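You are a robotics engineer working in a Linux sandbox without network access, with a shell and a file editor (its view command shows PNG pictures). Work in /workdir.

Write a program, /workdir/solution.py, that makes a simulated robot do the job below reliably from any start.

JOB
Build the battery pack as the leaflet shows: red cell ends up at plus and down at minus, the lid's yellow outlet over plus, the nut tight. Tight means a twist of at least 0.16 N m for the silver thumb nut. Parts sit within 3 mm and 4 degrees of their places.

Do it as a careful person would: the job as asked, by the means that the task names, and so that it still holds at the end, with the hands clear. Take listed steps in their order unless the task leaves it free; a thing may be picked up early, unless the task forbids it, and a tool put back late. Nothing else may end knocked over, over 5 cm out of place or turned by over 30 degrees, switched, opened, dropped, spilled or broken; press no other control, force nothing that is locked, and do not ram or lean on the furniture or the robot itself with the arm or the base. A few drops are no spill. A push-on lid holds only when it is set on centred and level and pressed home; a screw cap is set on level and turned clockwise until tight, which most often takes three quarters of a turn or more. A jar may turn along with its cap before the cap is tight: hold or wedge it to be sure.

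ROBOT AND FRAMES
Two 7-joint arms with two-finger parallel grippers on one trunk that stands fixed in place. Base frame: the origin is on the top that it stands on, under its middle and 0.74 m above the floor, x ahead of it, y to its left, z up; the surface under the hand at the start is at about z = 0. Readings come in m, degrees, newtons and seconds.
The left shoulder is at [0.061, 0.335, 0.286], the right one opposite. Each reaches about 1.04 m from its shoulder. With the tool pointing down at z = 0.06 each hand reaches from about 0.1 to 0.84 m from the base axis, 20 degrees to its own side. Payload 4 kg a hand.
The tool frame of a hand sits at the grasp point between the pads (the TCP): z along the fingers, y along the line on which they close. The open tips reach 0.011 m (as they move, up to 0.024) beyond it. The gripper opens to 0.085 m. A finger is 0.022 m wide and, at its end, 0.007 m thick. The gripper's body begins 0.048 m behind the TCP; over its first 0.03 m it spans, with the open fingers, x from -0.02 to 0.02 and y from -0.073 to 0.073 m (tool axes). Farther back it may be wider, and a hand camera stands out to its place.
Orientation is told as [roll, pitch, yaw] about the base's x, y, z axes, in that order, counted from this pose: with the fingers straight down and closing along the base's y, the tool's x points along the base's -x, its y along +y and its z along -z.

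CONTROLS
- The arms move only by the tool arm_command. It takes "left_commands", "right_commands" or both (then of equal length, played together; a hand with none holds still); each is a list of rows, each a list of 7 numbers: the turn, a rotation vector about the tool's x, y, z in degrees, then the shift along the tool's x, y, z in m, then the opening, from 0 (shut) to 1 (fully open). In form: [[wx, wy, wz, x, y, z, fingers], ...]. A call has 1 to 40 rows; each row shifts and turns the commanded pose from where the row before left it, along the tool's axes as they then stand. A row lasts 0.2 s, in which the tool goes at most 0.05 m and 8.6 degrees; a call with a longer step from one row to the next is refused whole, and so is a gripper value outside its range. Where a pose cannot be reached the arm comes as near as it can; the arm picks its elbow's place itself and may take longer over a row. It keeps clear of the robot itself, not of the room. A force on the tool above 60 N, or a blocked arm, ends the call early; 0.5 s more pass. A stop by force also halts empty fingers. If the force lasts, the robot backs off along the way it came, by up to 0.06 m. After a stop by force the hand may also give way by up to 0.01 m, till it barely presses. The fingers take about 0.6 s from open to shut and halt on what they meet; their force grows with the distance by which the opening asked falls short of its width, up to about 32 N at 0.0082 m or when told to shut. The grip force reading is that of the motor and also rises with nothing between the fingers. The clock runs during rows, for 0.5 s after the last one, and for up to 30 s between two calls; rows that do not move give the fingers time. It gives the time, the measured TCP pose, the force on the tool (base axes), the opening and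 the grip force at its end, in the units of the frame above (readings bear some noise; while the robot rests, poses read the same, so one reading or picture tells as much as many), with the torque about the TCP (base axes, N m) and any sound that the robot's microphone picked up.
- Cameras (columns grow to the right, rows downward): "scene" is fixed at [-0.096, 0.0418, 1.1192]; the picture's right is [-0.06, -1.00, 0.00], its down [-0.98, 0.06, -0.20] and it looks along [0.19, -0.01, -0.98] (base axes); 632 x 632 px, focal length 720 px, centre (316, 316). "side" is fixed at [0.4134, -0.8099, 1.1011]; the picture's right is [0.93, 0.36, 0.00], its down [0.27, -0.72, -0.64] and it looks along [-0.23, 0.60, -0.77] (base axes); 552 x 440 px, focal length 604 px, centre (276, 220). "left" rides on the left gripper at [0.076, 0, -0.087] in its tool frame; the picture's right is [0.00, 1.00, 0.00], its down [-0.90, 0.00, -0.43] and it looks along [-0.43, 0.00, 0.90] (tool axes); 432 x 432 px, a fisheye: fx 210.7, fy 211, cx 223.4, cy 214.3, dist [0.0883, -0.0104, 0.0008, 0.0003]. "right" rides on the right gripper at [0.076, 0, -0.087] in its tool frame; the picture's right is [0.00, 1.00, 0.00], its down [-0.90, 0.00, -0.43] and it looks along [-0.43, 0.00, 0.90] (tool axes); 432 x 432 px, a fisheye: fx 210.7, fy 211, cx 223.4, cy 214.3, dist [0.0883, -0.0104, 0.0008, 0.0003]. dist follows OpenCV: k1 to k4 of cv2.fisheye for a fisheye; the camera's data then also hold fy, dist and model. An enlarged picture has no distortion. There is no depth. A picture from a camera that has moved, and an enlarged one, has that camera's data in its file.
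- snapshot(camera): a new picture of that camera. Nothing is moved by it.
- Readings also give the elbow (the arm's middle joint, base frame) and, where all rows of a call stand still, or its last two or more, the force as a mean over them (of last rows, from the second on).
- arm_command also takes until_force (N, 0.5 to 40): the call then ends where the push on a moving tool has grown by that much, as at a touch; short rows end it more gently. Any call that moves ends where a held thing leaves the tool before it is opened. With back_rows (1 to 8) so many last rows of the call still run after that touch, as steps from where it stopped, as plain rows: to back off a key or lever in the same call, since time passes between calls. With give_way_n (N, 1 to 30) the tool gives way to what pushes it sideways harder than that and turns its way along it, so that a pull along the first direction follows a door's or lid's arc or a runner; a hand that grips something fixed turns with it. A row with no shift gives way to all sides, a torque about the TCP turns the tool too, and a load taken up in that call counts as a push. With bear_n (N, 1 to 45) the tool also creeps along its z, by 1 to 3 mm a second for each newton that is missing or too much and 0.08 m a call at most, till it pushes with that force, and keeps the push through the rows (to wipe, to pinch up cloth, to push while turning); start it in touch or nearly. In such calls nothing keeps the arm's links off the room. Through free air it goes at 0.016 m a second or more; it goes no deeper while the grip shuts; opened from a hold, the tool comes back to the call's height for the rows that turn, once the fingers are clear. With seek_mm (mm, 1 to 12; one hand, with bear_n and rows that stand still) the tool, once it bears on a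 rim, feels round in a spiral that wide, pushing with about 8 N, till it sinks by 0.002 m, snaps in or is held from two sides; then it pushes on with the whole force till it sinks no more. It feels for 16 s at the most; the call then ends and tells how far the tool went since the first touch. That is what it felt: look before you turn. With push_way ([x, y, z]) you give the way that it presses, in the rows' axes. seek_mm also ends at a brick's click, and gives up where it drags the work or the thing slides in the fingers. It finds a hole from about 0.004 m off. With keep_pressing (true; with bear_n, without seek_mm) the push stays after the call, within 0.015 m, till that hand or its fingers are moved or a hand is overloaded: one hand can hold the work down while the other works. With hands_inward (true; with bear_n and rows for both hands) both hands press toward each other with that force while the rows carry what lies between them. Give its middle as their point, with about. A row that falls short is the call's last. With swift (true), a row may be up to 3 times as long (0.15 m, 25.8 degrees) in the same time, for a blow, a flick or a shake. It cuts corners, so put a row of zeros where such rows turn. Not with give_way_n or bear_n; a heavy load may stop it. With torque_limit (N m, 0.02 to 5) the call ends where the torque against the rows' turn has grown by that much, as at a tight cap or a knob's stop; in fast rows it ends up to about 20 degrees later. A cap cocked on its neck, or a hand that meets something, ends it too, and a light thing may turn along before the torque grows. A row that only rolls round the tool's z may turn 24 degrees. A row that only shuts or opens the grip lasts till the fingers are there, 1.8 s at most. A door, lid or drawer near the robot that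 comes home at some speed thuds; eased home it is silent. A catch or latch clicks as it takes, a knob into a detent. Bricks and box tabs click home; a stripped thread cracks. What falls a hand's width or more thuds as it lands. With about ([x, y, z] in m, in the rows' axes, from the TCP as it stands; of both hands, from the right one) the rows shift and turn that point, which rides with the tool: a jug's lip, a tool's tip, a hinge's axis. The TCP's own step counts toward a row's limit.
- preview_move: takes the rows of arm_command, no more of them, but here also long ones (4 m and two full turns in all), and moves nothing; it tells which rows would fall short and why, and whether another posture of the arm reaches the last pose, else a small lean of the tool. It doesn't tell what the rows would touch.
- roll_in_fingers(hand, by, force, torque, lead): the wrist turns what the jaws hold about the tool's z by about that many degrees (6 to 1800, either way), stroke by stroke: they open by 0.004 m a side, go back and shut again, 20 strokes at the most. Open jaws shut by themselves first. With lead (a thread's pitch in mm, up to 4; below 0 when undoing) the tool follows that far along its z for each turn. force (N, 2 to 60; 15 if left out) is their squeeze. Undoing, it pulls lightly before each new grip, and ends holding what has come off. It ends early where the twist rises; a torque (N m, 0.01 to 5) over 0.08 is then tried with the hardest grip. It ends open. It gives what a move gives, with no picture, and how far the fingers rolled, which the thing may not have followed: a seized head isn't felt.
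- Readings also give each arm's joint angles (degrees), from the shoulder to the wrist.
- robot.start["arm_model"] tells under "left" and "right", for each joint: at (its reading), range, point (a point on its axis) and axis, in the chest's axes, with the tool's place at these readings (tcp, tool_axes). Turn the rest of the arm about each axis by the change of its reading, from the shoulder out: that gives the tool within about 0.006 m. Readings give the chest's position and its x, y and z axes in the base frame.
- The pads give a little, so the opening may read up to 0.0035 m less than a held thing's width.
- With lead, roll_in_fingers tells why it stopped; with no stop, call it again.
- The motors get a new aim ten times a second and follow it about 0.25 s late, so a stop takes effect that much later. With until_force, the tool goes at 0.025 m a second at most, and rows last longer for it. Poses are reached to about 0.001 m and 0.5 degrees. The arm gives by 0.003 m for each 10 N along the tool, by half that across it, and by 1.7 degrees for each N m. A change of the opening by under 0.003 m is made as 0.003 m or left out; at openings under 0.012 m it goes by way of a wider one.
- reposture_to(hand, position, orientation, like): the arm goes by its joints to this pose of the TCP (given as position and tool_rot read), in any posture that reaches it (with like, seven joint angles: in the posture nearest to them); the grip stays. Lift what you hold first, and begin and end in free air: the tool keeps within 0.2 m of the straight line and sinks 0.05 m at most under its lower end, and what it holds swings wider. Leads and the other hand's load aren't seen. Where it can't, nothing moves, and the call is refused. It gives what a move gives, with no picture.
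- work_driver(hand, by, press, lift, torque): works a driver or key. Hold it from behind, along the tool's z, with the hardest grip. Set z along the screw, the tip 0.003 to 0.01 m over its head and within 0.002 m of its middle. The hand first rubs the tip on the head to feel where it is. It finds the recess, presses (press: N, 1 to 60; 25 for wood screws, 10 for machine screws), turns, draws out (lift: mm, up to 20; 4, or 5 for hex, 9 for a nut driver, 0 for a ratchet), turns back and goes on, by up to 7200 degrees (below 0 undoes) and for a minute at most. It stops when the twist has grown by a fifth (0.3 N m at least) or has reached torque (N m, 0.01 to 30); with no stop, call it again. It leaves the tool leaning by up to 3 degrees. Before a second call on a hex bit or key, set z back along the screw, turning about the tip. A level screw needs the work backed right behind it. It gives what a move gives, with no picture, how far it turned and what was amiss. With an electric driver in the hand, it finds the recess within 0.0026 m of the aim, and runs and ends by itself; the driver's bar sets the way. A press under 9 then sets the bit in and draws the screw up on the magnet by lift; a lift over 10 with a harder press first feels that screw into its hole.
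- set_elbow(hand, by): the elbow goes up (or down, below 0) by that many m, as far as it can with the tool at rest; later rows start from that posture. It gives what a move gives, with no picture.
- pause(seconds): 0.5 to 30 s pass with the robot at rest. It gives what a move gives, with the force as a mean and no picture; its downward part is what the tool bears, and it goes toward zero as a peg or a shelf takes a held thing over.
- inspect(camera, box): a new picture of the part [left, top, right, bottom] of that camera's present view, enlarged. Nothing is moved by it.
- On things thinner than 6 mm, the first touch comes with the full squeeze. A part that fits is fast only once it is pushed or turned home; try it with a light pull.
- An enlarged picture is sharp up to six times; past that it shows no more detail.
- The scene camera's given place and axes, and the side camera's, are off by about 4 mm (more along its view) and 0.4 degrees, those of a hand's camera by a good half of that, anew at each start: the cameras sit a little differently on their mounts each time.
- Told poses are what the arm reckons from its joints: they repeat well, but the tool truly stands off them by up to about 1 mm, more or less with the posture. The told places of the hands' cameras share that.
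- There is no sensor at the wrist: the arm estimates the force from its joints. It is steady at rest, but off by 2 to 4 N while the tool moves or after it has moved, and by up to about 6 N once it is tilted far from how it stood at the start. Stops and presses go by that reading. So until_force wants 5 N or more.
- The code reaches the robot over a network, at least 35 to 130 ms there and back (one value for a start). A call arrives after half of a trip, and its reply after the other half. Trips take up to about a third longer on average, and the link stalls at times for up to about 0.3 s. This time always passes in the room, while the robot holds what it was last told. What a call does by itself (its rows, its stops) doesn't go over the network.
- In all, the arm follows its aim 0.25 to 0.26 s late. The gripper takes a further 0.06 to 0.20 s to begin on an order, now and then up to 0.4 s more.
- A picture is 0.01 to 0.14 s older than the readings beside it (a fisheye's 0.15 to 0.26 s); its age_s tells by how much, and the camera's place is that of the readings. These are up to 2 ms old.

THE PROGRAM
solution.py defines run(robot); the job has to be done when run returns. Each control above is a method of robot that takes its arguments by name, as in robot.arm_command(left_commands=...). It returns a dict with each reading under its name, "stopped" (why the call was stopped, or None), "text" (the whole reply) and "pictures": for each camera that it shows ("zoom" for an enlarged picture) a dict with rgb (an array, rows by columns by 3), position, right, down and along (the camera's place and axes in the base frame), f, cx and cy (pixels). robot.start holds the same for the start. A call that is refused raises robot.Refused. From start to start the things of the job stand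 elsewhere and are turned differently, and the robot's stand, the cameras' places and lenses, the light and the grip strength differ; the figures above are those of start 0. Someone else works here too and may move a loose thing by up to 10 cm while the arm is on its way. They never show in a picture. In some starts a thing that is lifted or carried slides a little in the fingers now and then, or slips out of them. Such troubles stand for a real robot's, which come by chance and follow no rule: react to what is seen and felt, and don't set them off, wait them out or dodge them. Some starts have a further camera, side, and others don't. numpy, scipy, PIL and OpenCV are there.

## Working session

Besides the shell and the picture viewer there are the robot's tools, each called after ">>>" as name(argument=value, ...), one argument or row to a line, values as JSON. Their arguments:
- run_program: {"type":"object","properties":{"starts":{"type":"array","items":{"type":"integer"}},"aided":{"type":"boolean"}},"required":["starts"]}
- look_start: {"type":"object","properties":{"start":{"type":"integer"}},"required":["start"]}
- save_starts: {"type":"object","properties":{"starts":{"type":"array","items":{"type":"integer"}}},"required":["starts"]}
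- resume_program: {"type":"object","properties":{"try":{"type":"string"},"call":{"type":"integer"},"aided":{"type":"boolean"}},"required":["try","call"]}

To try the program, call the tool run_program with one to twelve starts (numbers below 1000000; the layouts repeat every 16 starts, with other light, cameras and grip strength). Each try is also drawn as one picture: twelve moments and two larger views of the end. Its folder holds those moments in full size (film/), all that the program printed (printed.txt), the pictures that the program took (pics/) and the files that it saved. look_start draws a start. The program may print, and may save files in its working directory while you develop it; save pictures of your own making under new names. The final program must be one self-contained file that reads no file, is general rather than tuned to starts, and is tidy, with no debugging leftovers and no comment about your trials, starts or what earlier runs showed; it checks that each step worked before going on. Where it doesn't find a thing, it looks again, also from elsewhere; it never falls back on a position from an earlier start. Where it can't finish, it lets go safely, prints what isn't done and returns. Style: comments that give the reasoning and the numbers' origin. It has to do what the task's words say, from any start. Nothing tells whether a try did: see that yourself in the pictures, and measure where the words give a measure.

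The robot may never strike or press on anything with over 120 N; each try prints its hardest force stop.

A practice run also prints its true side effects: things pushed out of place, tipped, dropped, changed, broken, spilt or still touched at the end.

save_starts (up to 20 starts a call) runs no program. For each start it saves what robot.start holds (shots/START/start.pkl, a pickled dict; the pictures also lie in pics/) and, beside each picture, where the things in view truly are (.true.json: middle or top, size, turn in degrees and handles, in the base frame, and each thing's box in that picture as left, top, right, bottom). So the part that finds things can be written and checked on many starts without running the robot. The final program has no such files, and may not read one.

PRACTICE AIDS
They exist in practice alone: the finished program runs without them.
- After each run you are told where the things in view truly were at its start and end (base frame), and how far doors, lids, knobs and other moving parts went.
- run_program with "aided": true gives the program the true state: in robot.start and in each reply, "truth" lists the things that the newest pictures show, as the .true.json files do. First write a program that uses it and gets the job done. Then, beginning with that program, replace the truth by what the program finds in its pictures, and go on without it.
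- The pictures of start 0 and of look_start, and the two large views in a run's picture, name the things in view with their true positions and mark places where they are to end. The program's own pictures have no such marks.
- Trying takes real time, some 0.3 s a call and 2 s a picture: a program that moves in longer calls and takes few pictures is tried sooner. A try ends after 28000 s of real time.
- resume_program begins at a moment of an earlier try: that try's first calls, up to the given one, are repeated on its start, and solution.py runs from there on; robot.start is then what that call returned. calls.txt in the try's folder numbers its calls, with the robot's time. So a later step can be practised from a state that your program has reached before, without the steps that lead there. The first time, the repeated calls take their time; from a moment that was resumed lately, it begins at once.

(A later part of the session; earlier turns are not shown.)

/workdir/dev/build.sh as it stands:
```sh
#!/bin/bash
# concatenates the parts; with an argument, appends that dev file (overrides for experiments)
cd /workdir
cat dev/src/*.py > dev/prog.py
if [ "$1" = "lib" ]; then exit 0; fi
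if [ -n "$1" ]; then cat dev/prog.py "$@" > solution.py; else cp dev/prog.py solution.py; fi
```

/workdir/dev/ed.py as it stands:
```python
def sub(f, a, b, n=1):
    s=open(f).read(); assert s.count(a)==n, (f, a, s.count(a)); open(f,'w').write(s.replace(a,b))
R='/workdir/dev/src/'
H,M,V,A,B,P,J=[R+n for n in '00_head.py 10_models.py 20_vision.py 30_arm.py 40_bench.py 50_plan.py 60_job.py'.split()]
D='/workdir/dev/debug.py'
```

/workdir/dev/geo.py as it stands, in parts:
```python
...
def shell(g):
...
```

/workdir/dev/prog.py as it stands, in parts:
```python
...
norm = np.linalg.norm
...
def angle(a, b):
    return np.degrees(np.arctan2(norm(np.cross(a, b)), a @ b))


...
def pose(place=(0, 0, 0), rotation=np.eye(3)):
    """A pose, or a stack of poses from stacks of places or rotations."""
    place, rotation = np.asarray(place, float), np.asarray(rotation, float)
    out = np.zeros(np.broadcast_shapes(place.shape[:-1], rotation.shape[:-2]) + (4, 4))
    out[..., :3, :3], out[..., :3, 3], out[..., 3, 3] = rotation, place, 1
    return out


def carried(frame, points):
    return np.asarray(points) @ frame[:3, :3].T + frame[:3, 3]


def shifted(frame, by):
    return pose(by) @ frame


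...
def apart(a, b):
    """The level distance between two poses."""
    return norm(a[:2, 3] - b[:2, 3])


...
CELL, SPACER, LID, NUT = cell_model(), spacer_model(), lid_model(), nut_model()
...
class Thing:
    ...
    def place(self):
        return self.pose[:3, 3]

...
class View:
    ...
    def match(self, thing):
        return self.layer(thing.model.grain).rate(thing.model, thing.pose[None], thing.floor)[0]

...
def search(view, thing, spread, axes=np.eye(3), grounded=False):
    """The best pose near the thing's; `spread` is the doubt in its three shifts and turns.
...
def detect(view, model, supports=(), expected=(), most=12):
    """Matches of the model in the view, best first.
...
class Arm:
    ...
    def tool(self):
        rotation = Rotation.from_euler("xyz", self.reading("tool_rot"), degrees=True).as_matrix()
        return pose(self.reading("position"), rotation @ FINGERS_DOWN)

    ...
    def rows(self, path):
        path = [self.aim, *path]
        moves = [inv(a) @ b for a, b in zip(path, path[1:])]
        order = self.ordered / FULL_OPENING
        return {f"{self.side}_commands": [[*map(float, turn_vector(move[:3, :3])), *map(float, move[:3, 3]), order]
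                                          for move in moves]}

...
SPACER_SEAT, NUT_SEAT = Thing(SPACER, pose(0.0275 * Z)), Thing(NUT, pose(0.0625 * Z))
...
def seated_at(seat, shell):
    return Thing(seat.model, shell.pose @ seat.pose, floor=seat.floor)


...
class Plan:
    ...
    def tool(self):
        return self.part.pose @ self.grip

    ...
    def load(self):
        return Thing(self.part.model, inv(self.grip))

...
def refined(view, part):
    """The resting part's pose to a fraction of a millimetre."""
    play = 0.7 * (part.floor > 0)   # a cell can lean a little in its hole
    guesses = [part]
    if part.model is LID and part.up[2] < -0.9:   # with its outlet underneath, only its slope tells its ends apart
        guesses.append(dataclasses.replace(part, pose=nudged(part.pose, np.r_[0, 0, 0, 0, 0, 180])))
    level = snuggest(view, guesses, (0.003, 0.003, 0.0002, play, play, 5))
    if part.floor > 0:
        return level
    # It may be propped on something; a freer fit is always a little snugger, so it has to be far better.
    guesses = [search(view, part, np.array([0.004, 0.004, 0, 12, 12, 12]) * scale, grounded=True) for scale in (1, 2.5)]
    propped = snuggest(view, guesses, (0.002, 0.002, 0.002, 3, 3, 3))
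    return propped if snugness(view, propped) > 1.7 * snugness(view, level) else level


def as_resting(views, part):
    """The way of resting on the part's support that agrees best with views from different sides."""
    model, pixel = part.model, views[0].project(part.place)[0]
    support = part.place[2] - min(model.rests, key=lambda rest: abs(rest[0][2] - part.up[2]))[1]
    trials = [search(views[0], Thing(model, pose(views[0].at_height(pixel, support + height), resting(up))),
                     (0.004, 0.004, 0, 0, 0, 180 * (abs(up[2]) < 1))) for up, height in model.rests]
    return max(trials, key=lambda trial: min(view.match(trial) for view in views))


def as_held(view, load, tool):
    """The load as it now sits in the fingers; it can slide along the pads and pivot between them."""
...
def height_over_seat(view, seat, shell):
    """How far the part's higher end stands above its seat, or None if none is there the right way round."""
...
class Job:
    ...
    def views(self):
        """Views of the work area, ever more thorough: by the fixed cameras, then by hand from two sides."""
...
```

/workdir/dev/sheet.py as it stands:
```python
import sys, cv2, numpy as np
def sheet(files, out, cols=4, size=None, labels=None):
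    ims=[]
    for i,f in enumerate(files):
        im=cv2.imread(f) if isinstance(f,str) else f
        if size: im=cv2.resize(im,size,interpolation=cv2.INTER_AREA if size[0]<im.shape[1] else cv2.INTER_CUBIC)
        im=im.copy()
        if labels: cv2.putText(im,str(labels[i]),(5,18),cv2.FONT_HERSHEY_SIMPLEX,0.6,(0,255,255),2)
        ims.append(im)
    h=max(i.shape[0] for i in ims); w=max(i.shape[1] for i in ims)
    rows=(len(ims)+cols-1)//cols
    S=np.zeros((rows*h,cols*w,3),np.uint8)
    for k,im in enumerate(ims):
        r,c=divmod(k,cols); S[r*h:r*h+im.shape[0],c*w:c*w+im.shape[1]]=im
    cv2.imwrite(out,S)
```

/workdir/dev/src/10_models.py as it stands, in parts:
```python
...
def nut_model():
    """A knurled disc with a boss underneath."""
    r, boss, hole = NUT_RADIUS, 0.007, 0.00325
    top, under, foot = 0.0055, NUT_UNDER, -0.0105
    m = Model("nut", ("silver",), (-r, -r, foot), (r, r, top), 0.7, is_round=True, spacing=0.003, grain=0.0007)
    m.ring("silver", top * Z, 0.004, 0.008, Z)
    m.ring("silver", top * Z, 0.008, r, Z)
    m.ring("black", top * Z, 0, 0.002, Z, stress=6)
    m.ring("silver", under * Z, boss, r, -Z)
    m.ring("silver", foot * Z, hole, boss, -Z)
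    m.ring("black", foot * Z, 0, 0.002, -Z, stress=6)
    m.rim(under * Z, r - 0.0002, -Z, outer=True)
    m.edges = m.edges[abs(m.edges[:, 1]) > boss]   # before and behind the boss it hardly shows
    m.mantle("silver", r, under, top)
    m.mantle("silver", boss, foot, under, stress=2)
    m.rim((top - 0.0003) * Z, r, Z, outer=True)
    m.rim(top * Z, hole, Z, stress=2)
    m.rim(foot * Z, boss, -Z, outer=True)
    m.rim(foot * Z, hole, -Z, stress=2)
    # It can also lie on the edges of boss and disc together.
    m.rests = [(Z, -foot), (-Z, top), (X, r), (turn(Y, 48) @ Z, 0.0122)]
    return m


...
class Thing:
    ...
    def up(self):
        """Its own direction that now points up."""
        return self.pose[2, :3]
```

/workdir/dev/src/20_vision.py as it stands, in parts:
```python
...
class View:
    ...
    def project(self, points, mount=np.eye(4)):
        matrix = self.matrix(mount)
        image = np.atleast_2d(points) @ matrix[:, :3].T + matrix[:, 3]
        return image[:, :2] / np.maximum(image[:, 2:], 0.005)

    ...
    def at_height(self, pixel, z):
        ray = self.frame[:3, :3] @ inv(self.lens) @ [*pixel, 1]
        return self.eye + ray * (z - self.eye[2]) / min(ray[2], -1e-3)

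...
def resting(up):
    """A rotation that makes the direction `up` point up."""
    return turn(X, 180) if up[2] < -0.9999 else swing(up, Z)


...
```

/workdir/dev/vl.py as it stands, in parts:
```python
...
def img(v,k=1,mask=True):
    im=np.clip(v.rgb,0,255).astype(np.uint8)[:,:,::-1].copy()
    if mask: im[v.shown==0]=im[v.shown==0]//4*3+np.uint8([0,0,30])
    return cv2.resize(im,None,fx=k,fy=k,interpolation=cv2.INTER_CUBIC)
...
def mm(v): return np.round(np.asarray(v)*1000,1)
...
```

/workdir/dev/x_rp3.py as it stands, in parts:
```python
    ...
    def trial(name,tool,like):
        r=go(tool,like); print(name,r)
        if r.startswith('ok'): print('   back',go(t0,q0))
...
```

View /workdir/view/a.png

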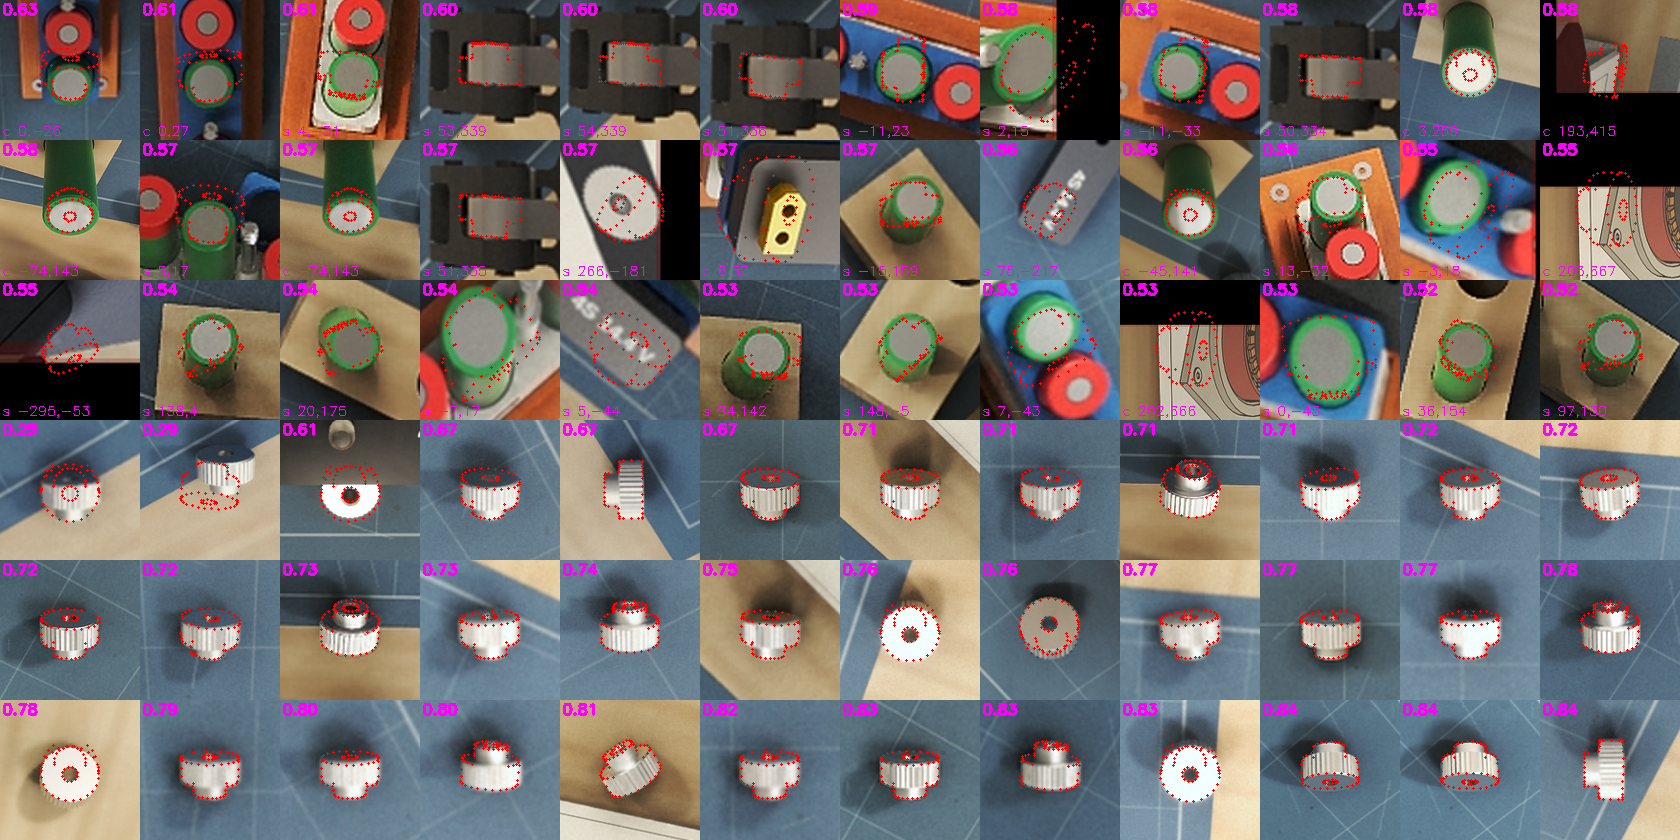

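```bash
cd /workdir && cat > dev/r20.py <<'E'
"""nut regression: as_resting/refined, as_held, height_over_seat. usage: r20.py kind"""
import sys,os,collections; sys.path.insert(0,'/workdir/dev')
from vl import *
kind=sys.argv[1]; rows=[]
for f in sorted(glob.glob('/workdir/runs/0[2-4]*/log.txt')):
    d=os.path.dirname(f); side=None
    for l in open(f):
        m=re.search(kind+r' v(\d+) nut',l)
        if m: rows.append((d,int(m[1]),l))
if kind=='seat': rows=[r for i,r in enumerate(rows) if 'h=None' not in r[2] or i%3==0]
E=[]
for d,n,l in rows:
    v=load(d+'/v%03d.pkl'%n); q=[q for q in v.d['truth'] or [] if 'thumb' in q['name']]
    if not q: continue
    q=q[0]; name=d.split('/')[-1]+' v%d'%n
    if kind=='refined':
        if not os.path.exists(d+'/v%03d.pkl'%(n+1)) or q['centre'][2]>.02: continue
        o=load(d+'/v%03d.pkl'%(n+1)); c=[t for t in detect(v,NUT,expected=[v.focus],most=5) if norm(t.place[:2]-q['centre'][:2])<.015]
        if not c: print(name,'none'); continue
        t=refined(v,as_resting([v,o],c[0])); tilt=angle(t.up,Z); e=carried(t.pose,[0,0,-.0025])-q['centre']
        E.append([*e*1000,tilt-q['tilt']])
        if abs(tilt-q['tilt'])>8 or norm(e)>.0025: print(name,'tilt',q['tilt'],'got %.0f'%tilt,mm(e),'m%.2f'%c[0].match)
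    elif kind=='held':
        t=as_held(v,v.load,v.tool)
        if t is None: print(name,'None'); continue
        t=Thing(NUT,v.tool@t.pose); e=carried(t.pose,[0,0,-.0025])-q['centre']; tilt=angle(t.up,Z); E.append([*e*1000,tilt-q['tilt'],v.match(t)])
        if norm(e)>.0025 or abs(tilt-q['tilt'])>5: print(name,mm(e),'tilt',q['tilt'],'got %.0f m%.2f'%(tilt,v.match(t)))
    else:
        h=height_over_seat(v,NUT_SEAT,v.shell); on=norm(q['centre'][:2]-v.shell.place[:2])<.004 and q['centre'][2]>.08
        if (h is None)==on: print(name,h,q['centre'],q['tilt'])
        elif on:
            t=seated_at(NUT_SEAT,v.shell); t.pose=shifted(t.pose,h*Z); E.append([h*1000-(q['centre'][2]-.094)*1000,v.match(t)])
            if abs(E[-1][0])>1.3: print(name,'h %.1f'%(h*1000),q['centre'],q['tilt'])
E=np.array(E); print(kind,len(E),'median',np.round(np.median(E,0),2),'mad',np.round(np.median(abs(E-np.median(E,0)),0),2),'min',np.round(E.min(0),2),'max',np.round(E.max(0),2))
E
export OMP_NUM_THREADS=1 OPENBLAS_NUM_THREADS=1
mkdir -p /tmp/old && cat dev/src_v5/*.py > /tmp/old/prog.py
(for k in refined held seat; do python3 dev/r20.py $k; done > /tmp/new.txt 2>&1) &
(for k in refined held seat; do python3 -c "
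import sys; sys.path.insert(0,'/tmp/old'); import prog; sys.argv=['x','$k']; exec(open('dev/r20.py').read())"; done > /tmp/old.txt 2>&1); wait; echo OLD; cat /tmp/old.txt; echo NEW; cat /tmp/new.txt
```

```text
OLD
020_start11 v45 tilt 0 got 0 [ 2.4 -1.4  0. ] m0.90
026_start42 v166 tilt 0 got 180 [-0.5 -2.1  0. ] m0.96
044_start9 v150 tilt 0 got 1 [-2.3 -2.  -3.8] m0.86
045_start14 v38 tilt 0 got 48 [ 2.6 -4.9  2.5] m0.92
045_start3 v80 none
045_start3 v111 none
045_start3 v129 none
045_start3 v145 none
046_start10 v81 tilt 45 got 180 [-1.1  2.6 -2. ] m0.96
046_start10 v85 tilt 45 got 0 [ 4.8 -3.5 -2. ] m0.96
046_start10 v95 tilt 45 got 180 [-1.2  2.1 -1.9] m0.97
046_start10 v99 tilt 45 got 0 [ 4.3 -4.2 -2. ] m0.96
046_start10 v107 tilt 45 got 180 [-1.2  2.1 -1.9] m0.97
046_start10 v111 tilt 45 got 180 [-1.1  2.2 -2. ] m0.97
046_start10 v115 tilt 45 got 0 [ 4.8 -3.7 -2. ] m0.97
046_start10 v123 tilt 45 got 0 [ 3.9 -4.7 -2. ] m0.96
046_start9 v52 tilt 0 got 0 [-2.4 -2.2 -4.2] m0.87
refined 136 median [-0.07  0.18  0.04  0.  ] mad [0.44 0.42 0.02 0.  ] min [ -2.35  -4.88  -4.18 -45.  ] max [  4.84   2.6    2.48 180.  ]
026_start22 v64 [-2.4  4.3 -3.2] tilt 1 got 0 m0.66
026_start30 v58 [ 0.2 -0.3 -5.6] tilt 180 got 1 m0.50
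026_start30 v72 [-0.6  0.3 -6.2] tilt 180 got 1 m0.45
026_start30 v78 [-0.3 -0.3 -6.6] tilt 180 got 1 m0.48
026_start30 v92 [-0.7 -0.2 -6.3] tilt 180 got 1 m0.50
026_start30 v98 [-0.1  0.6 -6. ] tilt 180 got 0 m0.48
026_start30 v104 [-0.5  0.5 -6. ] tilt 180 got 1 m0.47
026_start30 v110 [-0.5 -0.3 -6.6] tilt 180 got 1 m0.48
026_start30 v116 [-0.1 -0.2 -6.1] tilt 180 got 1 m0.50
026_start30 v126 [ 0.  -0.3 -5.9] tilt 180 got 1 m0.49
026_start35 v104 [-2.3  3.2 -2.5] tilt 0 got 0 m0.77
026_start35 v111 [ 1.  -0.  -5.1] tilt 179 got 5 m0.47
026_start35 v123 [-1.3  0.5 -6.2] tilt 180 got 0 m0.51
026_start35 v129 [ 0.1 -0.  -5.7] tilt 180 got 0 m0.49
030_start30 v96 [-1.  -2.7 -0.3] tilt 0 got 1 m0.38
033_start25 v53 [-3.1  2.8 -0.5] tilt 1 got 1 m0.62
033_start35 v138 [-3.1  2.5  0.2] tilt 0 got 1 m0.47
046_start12 v114 [-0.  -2.2 -2.4] tilt 2 got 10 m0.70
held 80 median [-0.28  0.11 -0.28 -0.73  0.74] mad [0.53 0.4  0.47 0.83 0.11] min [  -3.11   -2.67   -6.64 -179.87    0.36] max [1.87 4.27 0.86 7.78 0.88]
026_start30 v59 h -6.1 [0.199, -0.58, 0.094] 180
026_start30 v60 h -5.7 [0.199, -0.58, 0.094] 180
026_start30 v64 h -5.0 [0.199, -0.58, 0.094] 180
026_start30 v68 h -4.8 [0.199, -0.58, 0.094] 180
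026_start30 v73 h -6.2 [0.199, -0.58, 0.094] 180
026_start30 v74 h -6.2 [0.199, -0.58, 0.094] 180
026_start30 v79 h -6.2 [0.199, -0.58, 0.094] 180
026_start30 v80 h -5.8 [0.199, -0.58, 0.094] 180
026_start30 v84 h -5.2 [0.199, -0.58, 0.094] 180
026_start30 v88 h -4.7 [0.199, -0.58, 0.094] 180
026_start30 v93 h -4.8 [0.199, -0.58, 0.094] 180
026_start30 v94 h -4.2 [0.199, -0.58, 0.094] 180
026_start30 v99 h -5.9 [0.199, -0.58, 0.094] 180
026_start30 v100 h -5.4 [0.199, -0.58, 0.094] 180
026_start30 v105 h -5.4 [0.199, -0.58, 0.094] 180
026_start30 v106 h -5.3 [0.199, -0.58, 0.094] 180
026_start30 v111 h -5.7 [0.199, -0.58, 0.094] 180
026_start30 v112 h -6.0 [0.199, -0.58, 0.094] 180
026_start30 v117 h -5.9 [0.198, -0.58, 0.094] 180
026_start30 v118 h -5.7 [0.198, -0.58, 0.094] 180
026_start30 v122 h -5.3 [0.198, -0.58, 0.094] 180
026_start30 v127 h -5.8 [0.199, -0.58, 0.094] 180
026_start30 v128 h -5.9 [0.199, -0.58, 0.094] 180
026_start30 v132 h -4.7 [0.199, -0.58, 0.094] 180
026_start35 v112 h -6.0 [0.199, -0.58, 0.094] 180
026_start35 v113 h -6.2 [0.199, -0.58, 0.094] 180
026_start35 v119 h -4.9 [0.199, -0.58, 0.094] 180
026_start35 v124 h -6.2 [0.198, -0.58, 0.094] 180
026_start35 v125 h -5.7 [0.198, -0.58, 0.094] 180
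026_start35 v130 h -5.8 [0.199, -0.58, 0.094] 180
026_start35 v131 h -5.5 [0.199, -0.58, 0.094] 180
045_start3 v172 h 6.6 [0.199, -0.58, 0.099] 0
seat 161 median [-0.12  0.79] mad [0.5  0.11] min [-6.23  0.57] max [1.59 0.96]
NEW
020_start11 v45 tilt 0 got 0 [ 2.4 -1.4  0. ] m0.92
026_start42 v166 tilt 0 got 180 [-0.8 -1.7  0. ] m0.96
030_start30 v68 tilt 90 got 95 [0.9 0.8 2.2] m0.91
030_start30 v97 tilt 0 got 41 [-3.   0.5  5.6] m0.83
044_start9 v150 tilt 0 got 1 [-2.2 -1.9 -3.7] m0.93
045_start14 v38 tilt 0 got 48 [ 2.1 -5.4  2.5] m0.96
045_start3 v80 none
045_start3 v111 none
045_start3 v129 none
045_start3 v145 none
046_start10 v81 tilt 45 got 0 [ 4.8 -3.3 -2. ] m0.98
046_start10 v85 tilt 45 got 180 [ 2.8 -1.6 -2. ] m0.98
046_start10 v95 tilt 45 got 180 [ 2.8 -1.2 -2. ] m0.98
046_start10 v99 tilt 45 got 141 [ 3.7 -3.4  5.9] m0.98
046_start10 v107 tilt 45 got 180 [ 2.8 -1.2 -2. ] m0.98
046_start10 v111 tilt 45 got 0 [ 4.6 -3.4 -2. ] m0.98
046_start10 v115 tilt 45 got 0 [ 4.8 -3.7 -2. ] m0.98
046_start10 v123 tilt 45 got 180 [ 1.9 -2.2 -2. ] m0.98
046_start8 v72 tilt 90 got 180 [ 1.2 -0.4 -4. ] m0.67
046_start9 v52 tilt 0 got 1 [-1.8 -1.9 -3.5] m0.93
refined 136 median [-0.02  0.24  0.05  0.  ] mad [0.48 0.4  0.02 0.  ] min [ -3.03  -5.38  -4.   -45.  ] max [  4.84   1.25   5.87 180.  ]
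026_start22 v64 [-2.5  4.3 -3.2] tilt 1 got 0 m0.70
026_start30 v58 [ 0.3 -0.3 -5.5] tilt 180 got 1 m0.49
026_start30 v72 [-4.2  0.2 -7.6] tilt 180 got 23 m0.49
026_start30 v78 [-0.2 -0.3 -6.4] tilt 180 got 1 m0.48
026_start30 v92 [ 5.6 -0.2  3.1] tilt 180 got 19 m0.48
026_start30 v98 [ 0.1  0.6 -5.7] tilt 180 got 0 m0.47
026_start30 v104 [4.4 0.4 1.1] tilt 180 got 20 m0.40
026_start30 v110 [ -7.2  -0.4 -13.9] tilt 180 got 11 m0.55
026_start30 v116 [ 0.2 -0.2 -5.8] tilt 180 got 1 m0.48
026_start30 v126 [ 0.3 -0.3 -5.7] tilt 180 got 1 m0.47
026_start35 v104 [-2.3  3.3 -2.5] tilt 0 got 0 m0.83
026_start35 v111 [-3.8  0.  -8.3] tilt 179 got 24 m0.54
026_start35 v123 [-0.4  0.4 -5.2] tilt 180 got 4 m0.44
026_start35 v129 [-3.   0.1 -6.5] tilt 180 got 24 m0.55
held 80 median [-0.08  0.08 -0.16 -0.77  0.79] mad [0.58 0.35 0.39 0.84 0.1 ] min [  -7.2    -1.64  -13.89 -179.78    0.38] max [5.63 4.29 3.09 1.64 0.92]
024_start28 v56 h 6.3 [0.299, 0.02, 0.099] 0
026_start30 v59 h -5.9 [0.199, -0.58, 0.094] 180
026_start30 v60 h -5.5 [0.199, -0.58, 0.094] 180
026_start30 v64 h -6.2 [0.199, -0.58, 0.094] 180
026_start30 v68 h -6.3 [0.199, -0.58, 0.094] 180
026_start30 v73 h -5.7 [0.199, -0.58, 0.094] 180
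026_start30 v74 h -6.6 [0.199, -0.58, 0.094] 180
026_start30 v79 h -6.0 [0.199, -0.58, 0.094] 180
026_start30 v80 h -6.5 [0.199, -0.58, 0.094] 180
026_start30 v84 h -4.7 [0.199, -0.58, 0.094] 180
026_start30 v88 h -4.4 [0.199, -0.58, 0.094] 180
026_start30 v93 h -4.6 [0.199, -0.58, 0.094] 180
026_start30 v94 h -4.6 [0.199, -0.58, 0.094] 180
026_start30 v99 h -6.4 [0.199, -0.58, 0.094] 180
026_start30 v100 h -5.6 [0.199, -0.58, 0.094] 180
026_start30 v105 h -5.6 [0.199, -0.58, 0.094] 180
026_start30 v106 h -5.3 [0.199, -0.58, 0.094] 180
026_start30 v111 h -5.3 [0.199, -0.58, 0.094] 180
026_start30 v112 h -6.1 [0.199, -0.58, 0.094] 180
026_start30 v117 h -6.4 [0.198, -0.58, 0.094] 180
026_start30 v118 h -7.0 [0.198, -0.58, 0.094] 180
026_start30 v122 h -5.3 [0.198, -0.58, 0.094] 180
026_start30 v127 h -5.3 [0.199, -0.58, 0.094] 180
026_start30 v128 h -5.6 [0.199, -0.58, 0.094] 180
026_start30 v132 h -4.9 [0.199, -0.58, 0.094] 180
026_start35 v112 h -5.9 [0.199, -0.58, 0.094] 180
026_start35 v113 h -5.9 [0.199, -0.58, 0.094] 180
026_start35 v119 h -5.4 [0.199, -0.58, 0.094] 180
026_start35 v124 h -5.6 [0.198, -0.58, 0.094] 180
026_start35 v125 h -5.3 [0.198, -0.58, 0.094] 180
026_start35 v130 h -5.4 [0.199, -0.58, 0.094] 180
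026_start35 v131 h -5.3 [0.199, -0.58, 0.094] 180
044_start3 v153 h 5.3 [0.199, -0.58, 0.098] 0
045_start3 v172 h 6.4 [0.199, -0.58, 0.099] 0
045_start3 v173 h 6.5 [0.199, -0.58, 0.099] 0
045_start3 v176 h 1.5 [0.199, -0.58, 0.094] 0
seat 161 median [-0.05  0.8 ] mad [0.5  0.11] min [-7.03  0.63] max [1.52 0.97]
```

```bash
cd /workdir && tail -22 runs/044_start9/log.txt | cut -c1-200; cat > dev/r21.py <<'E'
import sys,os,collections; sys.path.insert(0,'/workdir/dev')
from vl import *
ims=[]
for run,n in (('030_start30',97),('046_start8',72),('045_start14',38),('026_start42',166),('046_start10',81)):
    V=[load(run,n),load(run,n+1)]; v=V[0]; q=[q for q in v.d['truth'] if 'thumb' in q['name']][0]
    c=[t for t in detect(v,NUT,expected=[v.focus],most=5) if norm(t.place[:2]-q['centre'][:2])<.015][0]
    print(run,q['centre'],q['tilt'],np.round(c.up,1),'%.2f'%c.match,mm(c.place))
    pixel=v.project(c.place)[0]; support=c.place[2]-min(NUT.rests,key=lambda r:abs(r[0][2]-c.up[2]))[1]
    T=[search(v,Thing(NUT,pose(v.at_height(pixel,support+h),resting(up))),(0.004,0.004,0,0,0,180*(abs(up[2])<1))) for up,h in NUT.rests]
    for t in T: print('   ',np.round(t.up,1),mm(t.place),['%.2f'%w.match(t) for w in V])
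    for w in V:
        u,x=w.project(np.array(q['centre']))[0]; k=170/(.03/w.pixel)
        ims.append(cv2.warpAffine(img(w),np.array([[k,0,170-u*k],[0,k,170-x*k]]),(340,340),flags=cv2.INTER_CUBIC))
sheet(ims[::2]+ims[1::2],'view/a.png',5)
E
python3 dev/r21.py
```

```text
[2234.4 c1120 r826]  seat v171 nut h=5.8 m0.73 | true [0.249, -0.43, 0.1] tilt 0 yaw 155.0
[2311.4 c1126 r864]  turn_nut h5.8 by 1260 torque 0.20 -> False 1030.0 6 [(-154.0, 0.097, 0)] [0.2498, -0.4299, 0.1164] [36.5, 46.1, 104.8, 144.2, -51.1, 62.6, -174.1]
[2334.1 c1134 r870]  seat v172 nut h=2.8 m0.69 | true [0.249, -0.43, 0.097] tilt 0 yaw -154.0
[2334.1 c1134 r870] STEP filled [0, 1, 2, 3, 4, 5, 6] loose 
[2336.4 c1137 r871]  seat v173 nut h=2.7 m0.73 | true [0.249, -0.43, 0.097] tilt 0 yaw -154.0
[2414.6 c1143 r935]  turn_nut h2.7 by 1260 torque 0.20 -> False 1030.0 6 [(-105.0, 0.094, 0)] [0.2491, -0.4302, 0.1123] [33.1, 53.9, 109.8, 144.9, -53.7, 71.0, -165.8]
[2436.9 c1151 r941]  seat v174 nut h=-0.3 m0.68 | true [0.249, -0.43, 0.094] tilt 0 yaw -105.0
[2436.9 c1151 r941] STEP filled [0, 1, 2, 3, 4, 5, 6] loose 
[2439.2 c1154 r942]  seat v175 nut h=-0.3 m0.68 | true [0.249, -0.43, 0.094] tilt 0 yaw -105.0
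[2446.7 c1159 r957]   stop: the twist at the wrist rose to the torque asked fo [0.2489, -0.4302, 0.1132] F [-2.9, 0.9, -3.2] T [-0.2, -0.16, -0.16] w 0.0363
[2464.1 c1160 r957]  turn_nut h0.0 by 1260 torque 0.20 -> True 98.0 3 [(137.0, 0.094, 0)] [0.2489, -0.4302, 0.1132] [-16.6, 9.0, 13.5, 143.6, -4.9, 27.5, 5.9]
[2469.8 c1165 r959]  seat v176 nut h=-0.2 m0.84 | true [0.249, -0.43, 0.094] tilt 0 yaw 137.0
[2477.8 c1170 r968]   stop: the twist at the wrist rose to the torque asked fo [0.2492, -0.43, 0.1137] F [-2.0, 2.2, -1.5] T [-0.37, -0.21, -0.09] w 0.0376
[2490.5 c1171 r969]  turn_nut h0.0 by 60 torque 0.30 -> True 2.0 2 [(124.0, 0.094, 0)] [0.2492, -0.43, 0.1137] [-26.0, 9.2, 2.5, 143.0, -0.9, 27.9, 45.7]
[2493.1 c1174 r978]   stop: the twist at the wrist rose to the torque asked fo [0.2492, -0.4299, 0.1136] F [-2.0, -1.4, -3.5] T [0.28, -0.19, 0.01] w 0.0373
[2505.9 c1175 r978]  turn_nut h0.0 by 60 torque 0.30 -> True 2.0 2 [(117.0, 0.094, 0)] [0.2492, -0.4299, 0.1136] [-24.7, 9.2, 4.0, 143.1, -1.3, 27.9, 38.8]
[2508.7 c1178 r988]   stop: the twist at the wrist rose to the torque asked fo [0.2492, -0.4298, 0.1127] F [-2.4, 1.4, -1.3] T [-0.2, -0.25, 0.01] w 0.0373
[2521.4 c1179 r988]  turn_nut h0.0 by 60 torque 0.30 -> True 2.0 2 [(111.0, 0.094, 0)] [0.2492, -0.4298, 0.1127] [-23.6, 9.3, 5.1, 143.1, -1.5, 27.7, 33.4]
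[2524.0 c1182 r996]   stop: the twist at the wrist rose to the torque asked fo [0.2499, -0.4301, 0.1141] F [-2.7, -0.2, -2.5] T [-0.05, -0.27, -0.04] w 0.037
[2536.7 c1183 r996]  turn_nut h0.0 by 60 torque 0.20 -> True 2.0 2 [(111.0, 0.094, 0)] [0.2499, -0.4301, 0.1141] [-23.1, 9.1, 5.6, 143.0, -1.7, 28.1, 30.8]
[2541.8 c1188 r998]  seat v177 nut h=-0.3 m0.67 | true [0.249, -0.43, 0.094] tilt 0 yaw 111.0
[2548.0 c1191 r1000] END
030_start30 [0.182, -0.86, 0.008] 0 [0. 0. 1.] 0.83 [ 182.  -859.2   10.5]
    [0. 0. 1.] [ 182.  -859.2   10.5] ['0.83', '0.93']
    [ 0.  0. -1.] [ 181.1 -859.1    5.5] ['0.40', '0.39']
    [1. 0. 0.] [ 180.5 -857.8   12.3] ['0.44', '0.16']
    [0.7 0.  0.7] [ 178.7 -859.8   12.2] ['0.84', '0.20']
046_start8 [0.215, -0.77, 0.012] 90 [1. 0. 0.] 0.67 [ 217.4 -770.8   12.3]
    [0. 0. 1.] [ 218.5 -765.4   10.5] ['0.14', '0.11']
    [ 0.  0. -1.] [ 216.8 -770.1    5.5] ['0.17', '0.16']
    [1. 0. 0.] [ 219.7 -767.6   12.3] ['0.39', '0.14']
    [0.7 0.  0.7] [ 213.3 -767.8   12.2] ['0.38', '0.14']
045_start14 [0.275, -0.569, 0.008] 0 [0. 0. 1.] 0.96 [ 273.4 -570.3   10.5]
    [0. 0. 1.] [ 273.4 -570.3   10.5] ['0.96', '0.18']
    [ 0.  0. -1.] [ 274.3 -570.8    5.5] ['0.53', '0.20']
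    [1. 0. 0.] [ 273.2 -570.4   12.3] ['0.62', '0.05']
    [0.7 0.  0.7] [ 276.1 -572.9   12.2] ['0.95', '0.24']
026_start42 [0.068, 0.048, 0.008] 0 [0. 0. 1.] 0.96 [67.4 46.4 10.5]
    [0. 0. 1.] [67.4 46.3 10.5] ['0.96', '0.18']
    [ 0.  0. -1.] [67.6 46.1  5.5] ['0.63', '0.26']
    [1. 0. 0.] [67.2 44.4 12.3] ['0.51', '0.07']
    [0.7 0.  0.7] [68.7 44.2 12.2] ['0.72', '0.06']
046_start10 [0.052, -0.022, 0.01] 45 [0.7 0.  0.7] 0.98 [ 53.3 -22.6  12.2]
    [0. 0. 1.] [ 56.5 -25.1  10.5] ['0.77', '0.03']
    [ 0.  0. -1.] [ 55.2 -23.7   5.5] ['0.45', '0.02']
    [1. 0. 0.] [ 54.9 -22.6  12.3] ['0.69', '0.00']
    [0.7 0.  0.7] [ 53.2 -22.4  12.2] ['0.98', '0.01']
```

View /workdir/view/a.png

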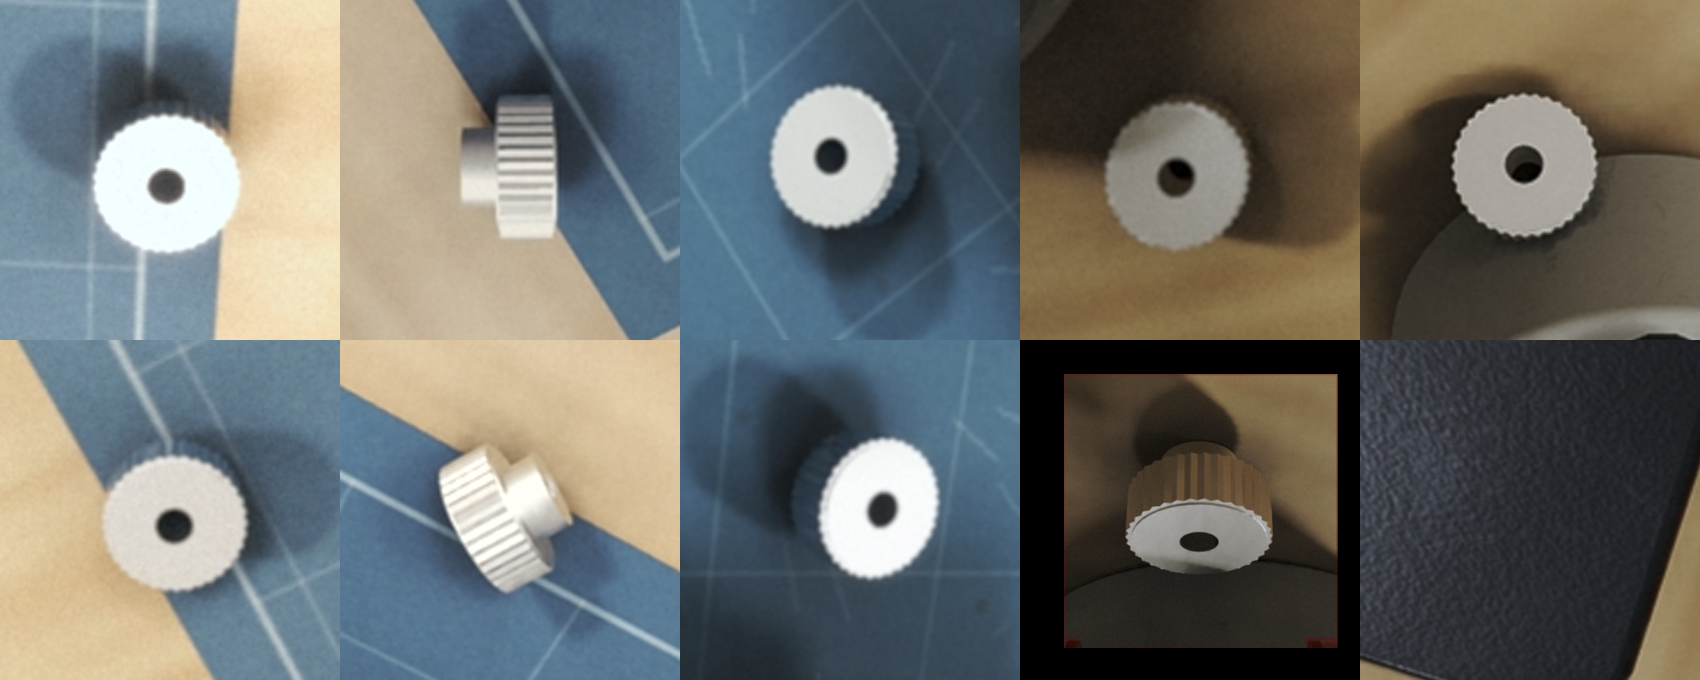

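```bash
cd /workdir && python3 - <<'E'
import sys; sys.path.insert(0,'dev')
from ed import *
sub(J,'''    if part.floor > 0:
        return level
''','''    if part.floor > 0 or part.model is NUT:   # one picture of a disc fits a second, leaning pose as well
        return level
''')
sub(J,'''    return max(trials, key=lambda trial: min(view.match(trial) for view in views))
''','''
    def agreement(view, trial):
        # A wrong height shows as a shift of some 3 mm between the views. A view in which it is hidden has no say.
        found = search(view, trial, (0.0015, 0.0015, 0, 0, 0, 0))
        return max(0.3, found.match - 60 * apart(found.pose, trial.pose))

    return max([part, *trials], key=lambda trial: sum(agreement(view, trial) for view in views))
''')
sub(M,'(r, r, top), 0.7, is_round','(r, r, top), 0.62, is_round')
E
dev/build.sh lib; python3 dev/r20.py refined; grep -B14 "stopped short" runs/044_start9/log.txt | cut -c1-220
```

```text
020_start11 v45 tilt 0 got 0 [ 2.4 -1.4  0. ] m0.92
026_start35 v109 tilt 180 got 0 [ 0.5  2.  -0. ] m0.93
030_start30 v1 tilt 180 got 0 [ 2.3  0.  -0. ] m0.93
030_start30 v27 tilt 180 got 0 [-2.8  0.8 -0. ] m0.85
030_start30 v44 tilt 180 got 0 [-0.5 -1.6 -0. ] m0.92
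030_start30 v59 tilt 180 got 0 [-1.7 -2.1 -0. ] m0.89
030_start30 v82 tilt 180 got 0 [ 0.5 -1.6 -0. ] m0.93
030_start30 v102 tilt 180 got 0 [ 0.4 -1.9 -0. ] m0.93
033_start22 v59 tilt 180 got 0 [ 1.3 -1.  -0. ] m0.88
033_start35 v129 tilt 180 got 0 [-1.2 -2.7 -0. ] m0.93
045_start3 v80 none
045_start3 v111 none
045_start3 v129 none
045_start3 v145 none
046_start1 v67 tilt 180 got 0 [-1.9 -0.2 -0. ] m0.87
046_start12 v78 tilt 180 got 0 [-0.6  2.5 -0. ] m0.86
046_start12 v85 tilt 180 got 0 [ 1.4  2.2 -0. ] m0.86
046_start12 v92 tilt 180 got 0 [ 1.3  2.4 -0. ] m0.84
046_start12 v97 tilt 180 got 0 [-3.2 -0.2 -0.1] m0.89
046_start12 v102 tilt 180 got 0 [-2.9 -0.1 -0. ] m0.88
046_start8 v66 tilt 180 got 0 [-0.2 -2.8 -0.1] m0.94
refined 136 median [-0.02  0.29  0.05  0.  ] mad [0.42 0.43 0.02 0.  ] min [  -3.18   -2.8    -0.67 -180.  ] max [2.43 2.5  0.62 3.  ]
[2017.7 c1055 r731]  note v162 n0.92(357,-54,10) complete
[2027.6 c1058 r734]  refined v162 nut m0.92 [357.3 -54.8  10.5] up[0. 0. 1.] b-14.5 | true [0.357, -0.055, 0.008] tilt 0 yaw -161.0
[2027.6 c1060 r734] PLAN right nut left=0 pick yaw -105 lean 0 tw 33 z 28.2 -> [ 249.3 -430.2  102.5] yaw -150 lean 0 tw 58
[2046.2 c1070 r739]  picked w 0.0248 N 27.2 q [ 41.8  25.5  -1.1 109.2   0.7  45.3  32.4]
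[2052.7 c1074 r742]  held v165 nut m0.86 d[0.1 0.5 0. ] turn[-0.  0.  0.] [ 230.1 -476.6  118.3] | true [0.23, -0.476, 0.116] tilt 1 yaw 154.0
[2055.7 c1077 r744]   stop: row 3 (right hand): the force 's line, as far alon [0.2489, -0.4297, 0.1189] F [-0.4, 1.2, -0.3] T [-0.26, 0.07, 0.01] w 0.0248
[2057.3 c1077 r744]  set_in True off [ 0.   0.1 -0.6]
[2069.8 c1084 r751]  seat v166 nut h=5.2 m0.96 | true [0.249, -0.43, 0.099] tilt 0 yaw 3.0
[2069.8 c1084 r751] STEP filled [0, 1, 2, 3, 4, 5, 6] loose 
[2072.1 c1087 r752]  seat v167 nut h=5.1 m0.95 | true [0.249, -0.43, 0.099] tilt 0 yaw 3.0
[2123.4 c1093 r778]  turn_nut h5.1 by 500 torque 0.20 -> False 500.0 4 [(-136.0, 0.098, 0)] [0.2493, -0.4301, 0.1168] [20.3, 11.4, 56.7, 144.0, -18.5, 30.9, -55.7]
[2131.5 c1099 r780]  seat v168 nut h=4.2 m0.93 | true [0.249, -0.43, 0.098] tilt 0 yaw -136.0
[2143.6 c1104 r817]   stop: it has come off its thread and is still held [0.2493, -0.4297, 0.125] F [-1.5, 1.3, -2.8] T [-0.19, -0.23, 0.0] w 0.0241
[2205.0 c1105 r818]  turn_nut h4.2 by -648 torque 1.00 -> False -648.0 5 [(154.0, 0.105, 0)] [0.2493, -0.4297, 0.125] [-87.6, 47.9, -97.6, 140.5, 56.0, 63.2, 92.4]
[2205.0 c1105 r818] SETBACK the nut stopped short of the lid
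```

```bash
cd /workdir && cat > dev/r22.py <<'E'
import sys,os,collections; sys.path.insert(0,'/workdir/dev')
from vl import *
rows=[]; out=[]
for f in sorted(glob.glob('/workdir/runs/0[2-4]*/log.txt')):
    d=os.path.dirname(f)
    for l in open(f):
        m=re.search(r'refined v(\d+) nut',l)
        if m: rows.append((d,int(m[1])))
for d,n in rows:
    v=load(d+'/v%03d.pkl'%n); q=[q for q in v.d['truth'] or [] if 'thumb' in q['name']]
    if not q or not os.path.exists(d+'/v%03d.pkl'%(n+1)) or q[0]['centre'][2]>.02: continue
    q=q[0]; o=load(d+'/v%03d.pkl'%(n+1)); c=[t for t in detect(v,NUT,expected=[v.focus],most=5) if norm(t.place[:2]-q['centre'][:2])<.015]
    if not c: continue
    c=c[0]; pixel=v.project(c.place)[0]
    T=[c]+[search(v,Thing(NUT,pose(v.at_height(pixel,h),resting(up))),(0.004,0.004,0,0,0,180*(abs(up[2])<1))) for up,h in NUT.rests]
    r=[]
    for t in T:
        s=search(o,t,(.0015,.0015,0,0,0,0)); r.append((angle(t.up,Z),t.match,o.match(t),s.match,apart(s.pose,t.pose)*1000))
    out.append((d.split('/')[-1],n,q['tilt'],norm(v.eye-o.eye),np.array(r),o.d['load'] is None and norm(o.focus-v.focus)<.04))
pickle.dump(out,open('/tmp/rest.pkl','wb'))
for name,n,tilt,base,r,ok in out:
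    if tilt>170 or (tilt<5 and n%5==0): print(name,n,tilt,'base %.2f'%base,ok,'up',np.round(r[1,1:],2),'down',np.round(r[2,1:],2))
E
python3 dev/r22.py
```

```text
020_start11 45 0 base 0.08 True up [0.92 0.91 0.93 0.34] down [0.53 0.31 0.42 0.84]
020_start3 45 0 base 0.06 True up [0.97 0.77 0.79 0.57] down [0.56 0.39 0.43 0.35]
020_start8 35 0 base 0.06 True up [0.95 0.94 0.95 0.17] down [0.46 0.38 0.45 0.4 ]
024_start16 55 0 base 0.22 False up [0.94 0.75 0.83 1.39] down [0.55 0.25 0.32 4.65]
024_start16 70 0 base 0.18 False up [0.94 0.   0.   0.  ] down [0.55 0.   0.   0.  ]
026_start22 65 0 base 0.07 True up [0.97 0.94 0.95 0.37] down [0.55 0.39 0.48 1.02]
026_start30 56 180 base 0.06 True up [0.91 0.55 0.67 1.83] down [0.86 0.85 0.88 0.73]
026_start35 105 0 base 0.07 True up [0.97 0.96 0.96 0.32] down [0.57 0.51 0.53 0.19]
026_start35 109 180 base 0.12 True up [0.93 0.43 0.77 2.19] down [0.71 0.79 0.81 1.03]
030_start30 1 180 base 0.15 True up [0.93 0.37 0.93 3.04] down [0.84 0.67 0.7  0.84]
030_start30 27 180 base 0.15 True up [0.85 0.23 0.87 3.67] down [0.68 0.64 0.66 0.26]
030_start30 44 180 base 0.15 True up [0.92 0.37 0.92 3.22] down [0.71 0.67 0.7  1.27]
030_start30 59 180 base 0.15 True up [0.89 0.38 0.92 2.94] down [0.71 0.65 0.69 0.82]
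030_start30 82 180 base 0.15 True up [0.93 0.45 0.93 2.53] down [0.71 0.66 0.7  0.97]
030_start30 102 180 base 0.14 True up [0.93 0.42 0.93 2.92] down [0.69 0.65 0.68 0.65]
033_start22 50 0 base 0.16 True up [0.94 0.97 0.98 0.22] down [0.46 0.47 0.59 0.96]
033_start22 59 180 base 0.14 True up [0.88 0.29 0.91 3.38] down [0.75 0.69 0.73 0.91]
033_start25 50 0 base 0.16 True up [0.93 0.93 0.94 0.31] down [0.45 0.46 0.55 1.56]
033_start35 85 0 base 0.13 True up [0.92 0.88 0.89 0.18] down [0.47 0.22 0.51 1.9 ]
033_start35 129 180 base 0.15 True up [0.93 0.43 0.93 2.6 ] down [0.74 0.68 0.73 0.94]
043_start13 55 0 base 0.11 True up [0.97 0.97 0.97 0.09] down [0.58 0.46 0.57 1.61]
043_start42 45 0 base 0.14 True up [0.96 0.94 0.95 0.24] down [0.56 0.33 0.53 1.74]
044_start9 150 0 base 0.14 True up [0.93 0.69 0.96 1.35] down [0.5  0.32 0.62 1.88]
045_start14 40 0 base 0.14 True up [0.97 0.97 0.97 0.22] down [0.58 0.45 0.58 1.86]
046_start1 67 180 base 0.14 True up [0.87 0.26 0.88 3.82] down [0.72 0.72 0.73 0.13]
046_start12 78 180 base 0.11 True up [0.86 0.4  0.88 2.46] down [0.68 0.75 0.75 0.18]
046_start12 85 180 base 0.15 True up [0.86 0.28 0.86 2.54] down [0.66 0.7  0.76 0.85]
046_start12 92 180 base 0.15 True up [0.84 0.38 0.88 2.31] down [0.65 0.72 0.76 0.61]
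046_start12 97 180 base 0.15 True up [0.89 0.32 0.69 3.04] down [0.75 0.51 0.52 0.6 ]
046_start12 102 180 base 0.15 True up [0.88 0.41 0.7  2.62] down [0.74 0.52 0.53 1.1 ]
046_start12 115 0 base 0.15 True up [0.89 0.91 0.94 0.81] down [0.51 0.33 0.56 2.36]
046_start8 60 0 base 0.11 True up [0.95 0.93 0.95 0.44] down [0.55 0.49 0.55 0.97]
046_start8 66 180 base 0.14 True up [0.94 0.41 0.93 2.47] down [0.74 0.69 0.73 0.86]
046_start9 50 0 base 0.15 True up [0.95 0.95 0.96 0.36] down [0.49 0.51 0.55 1.09]
```

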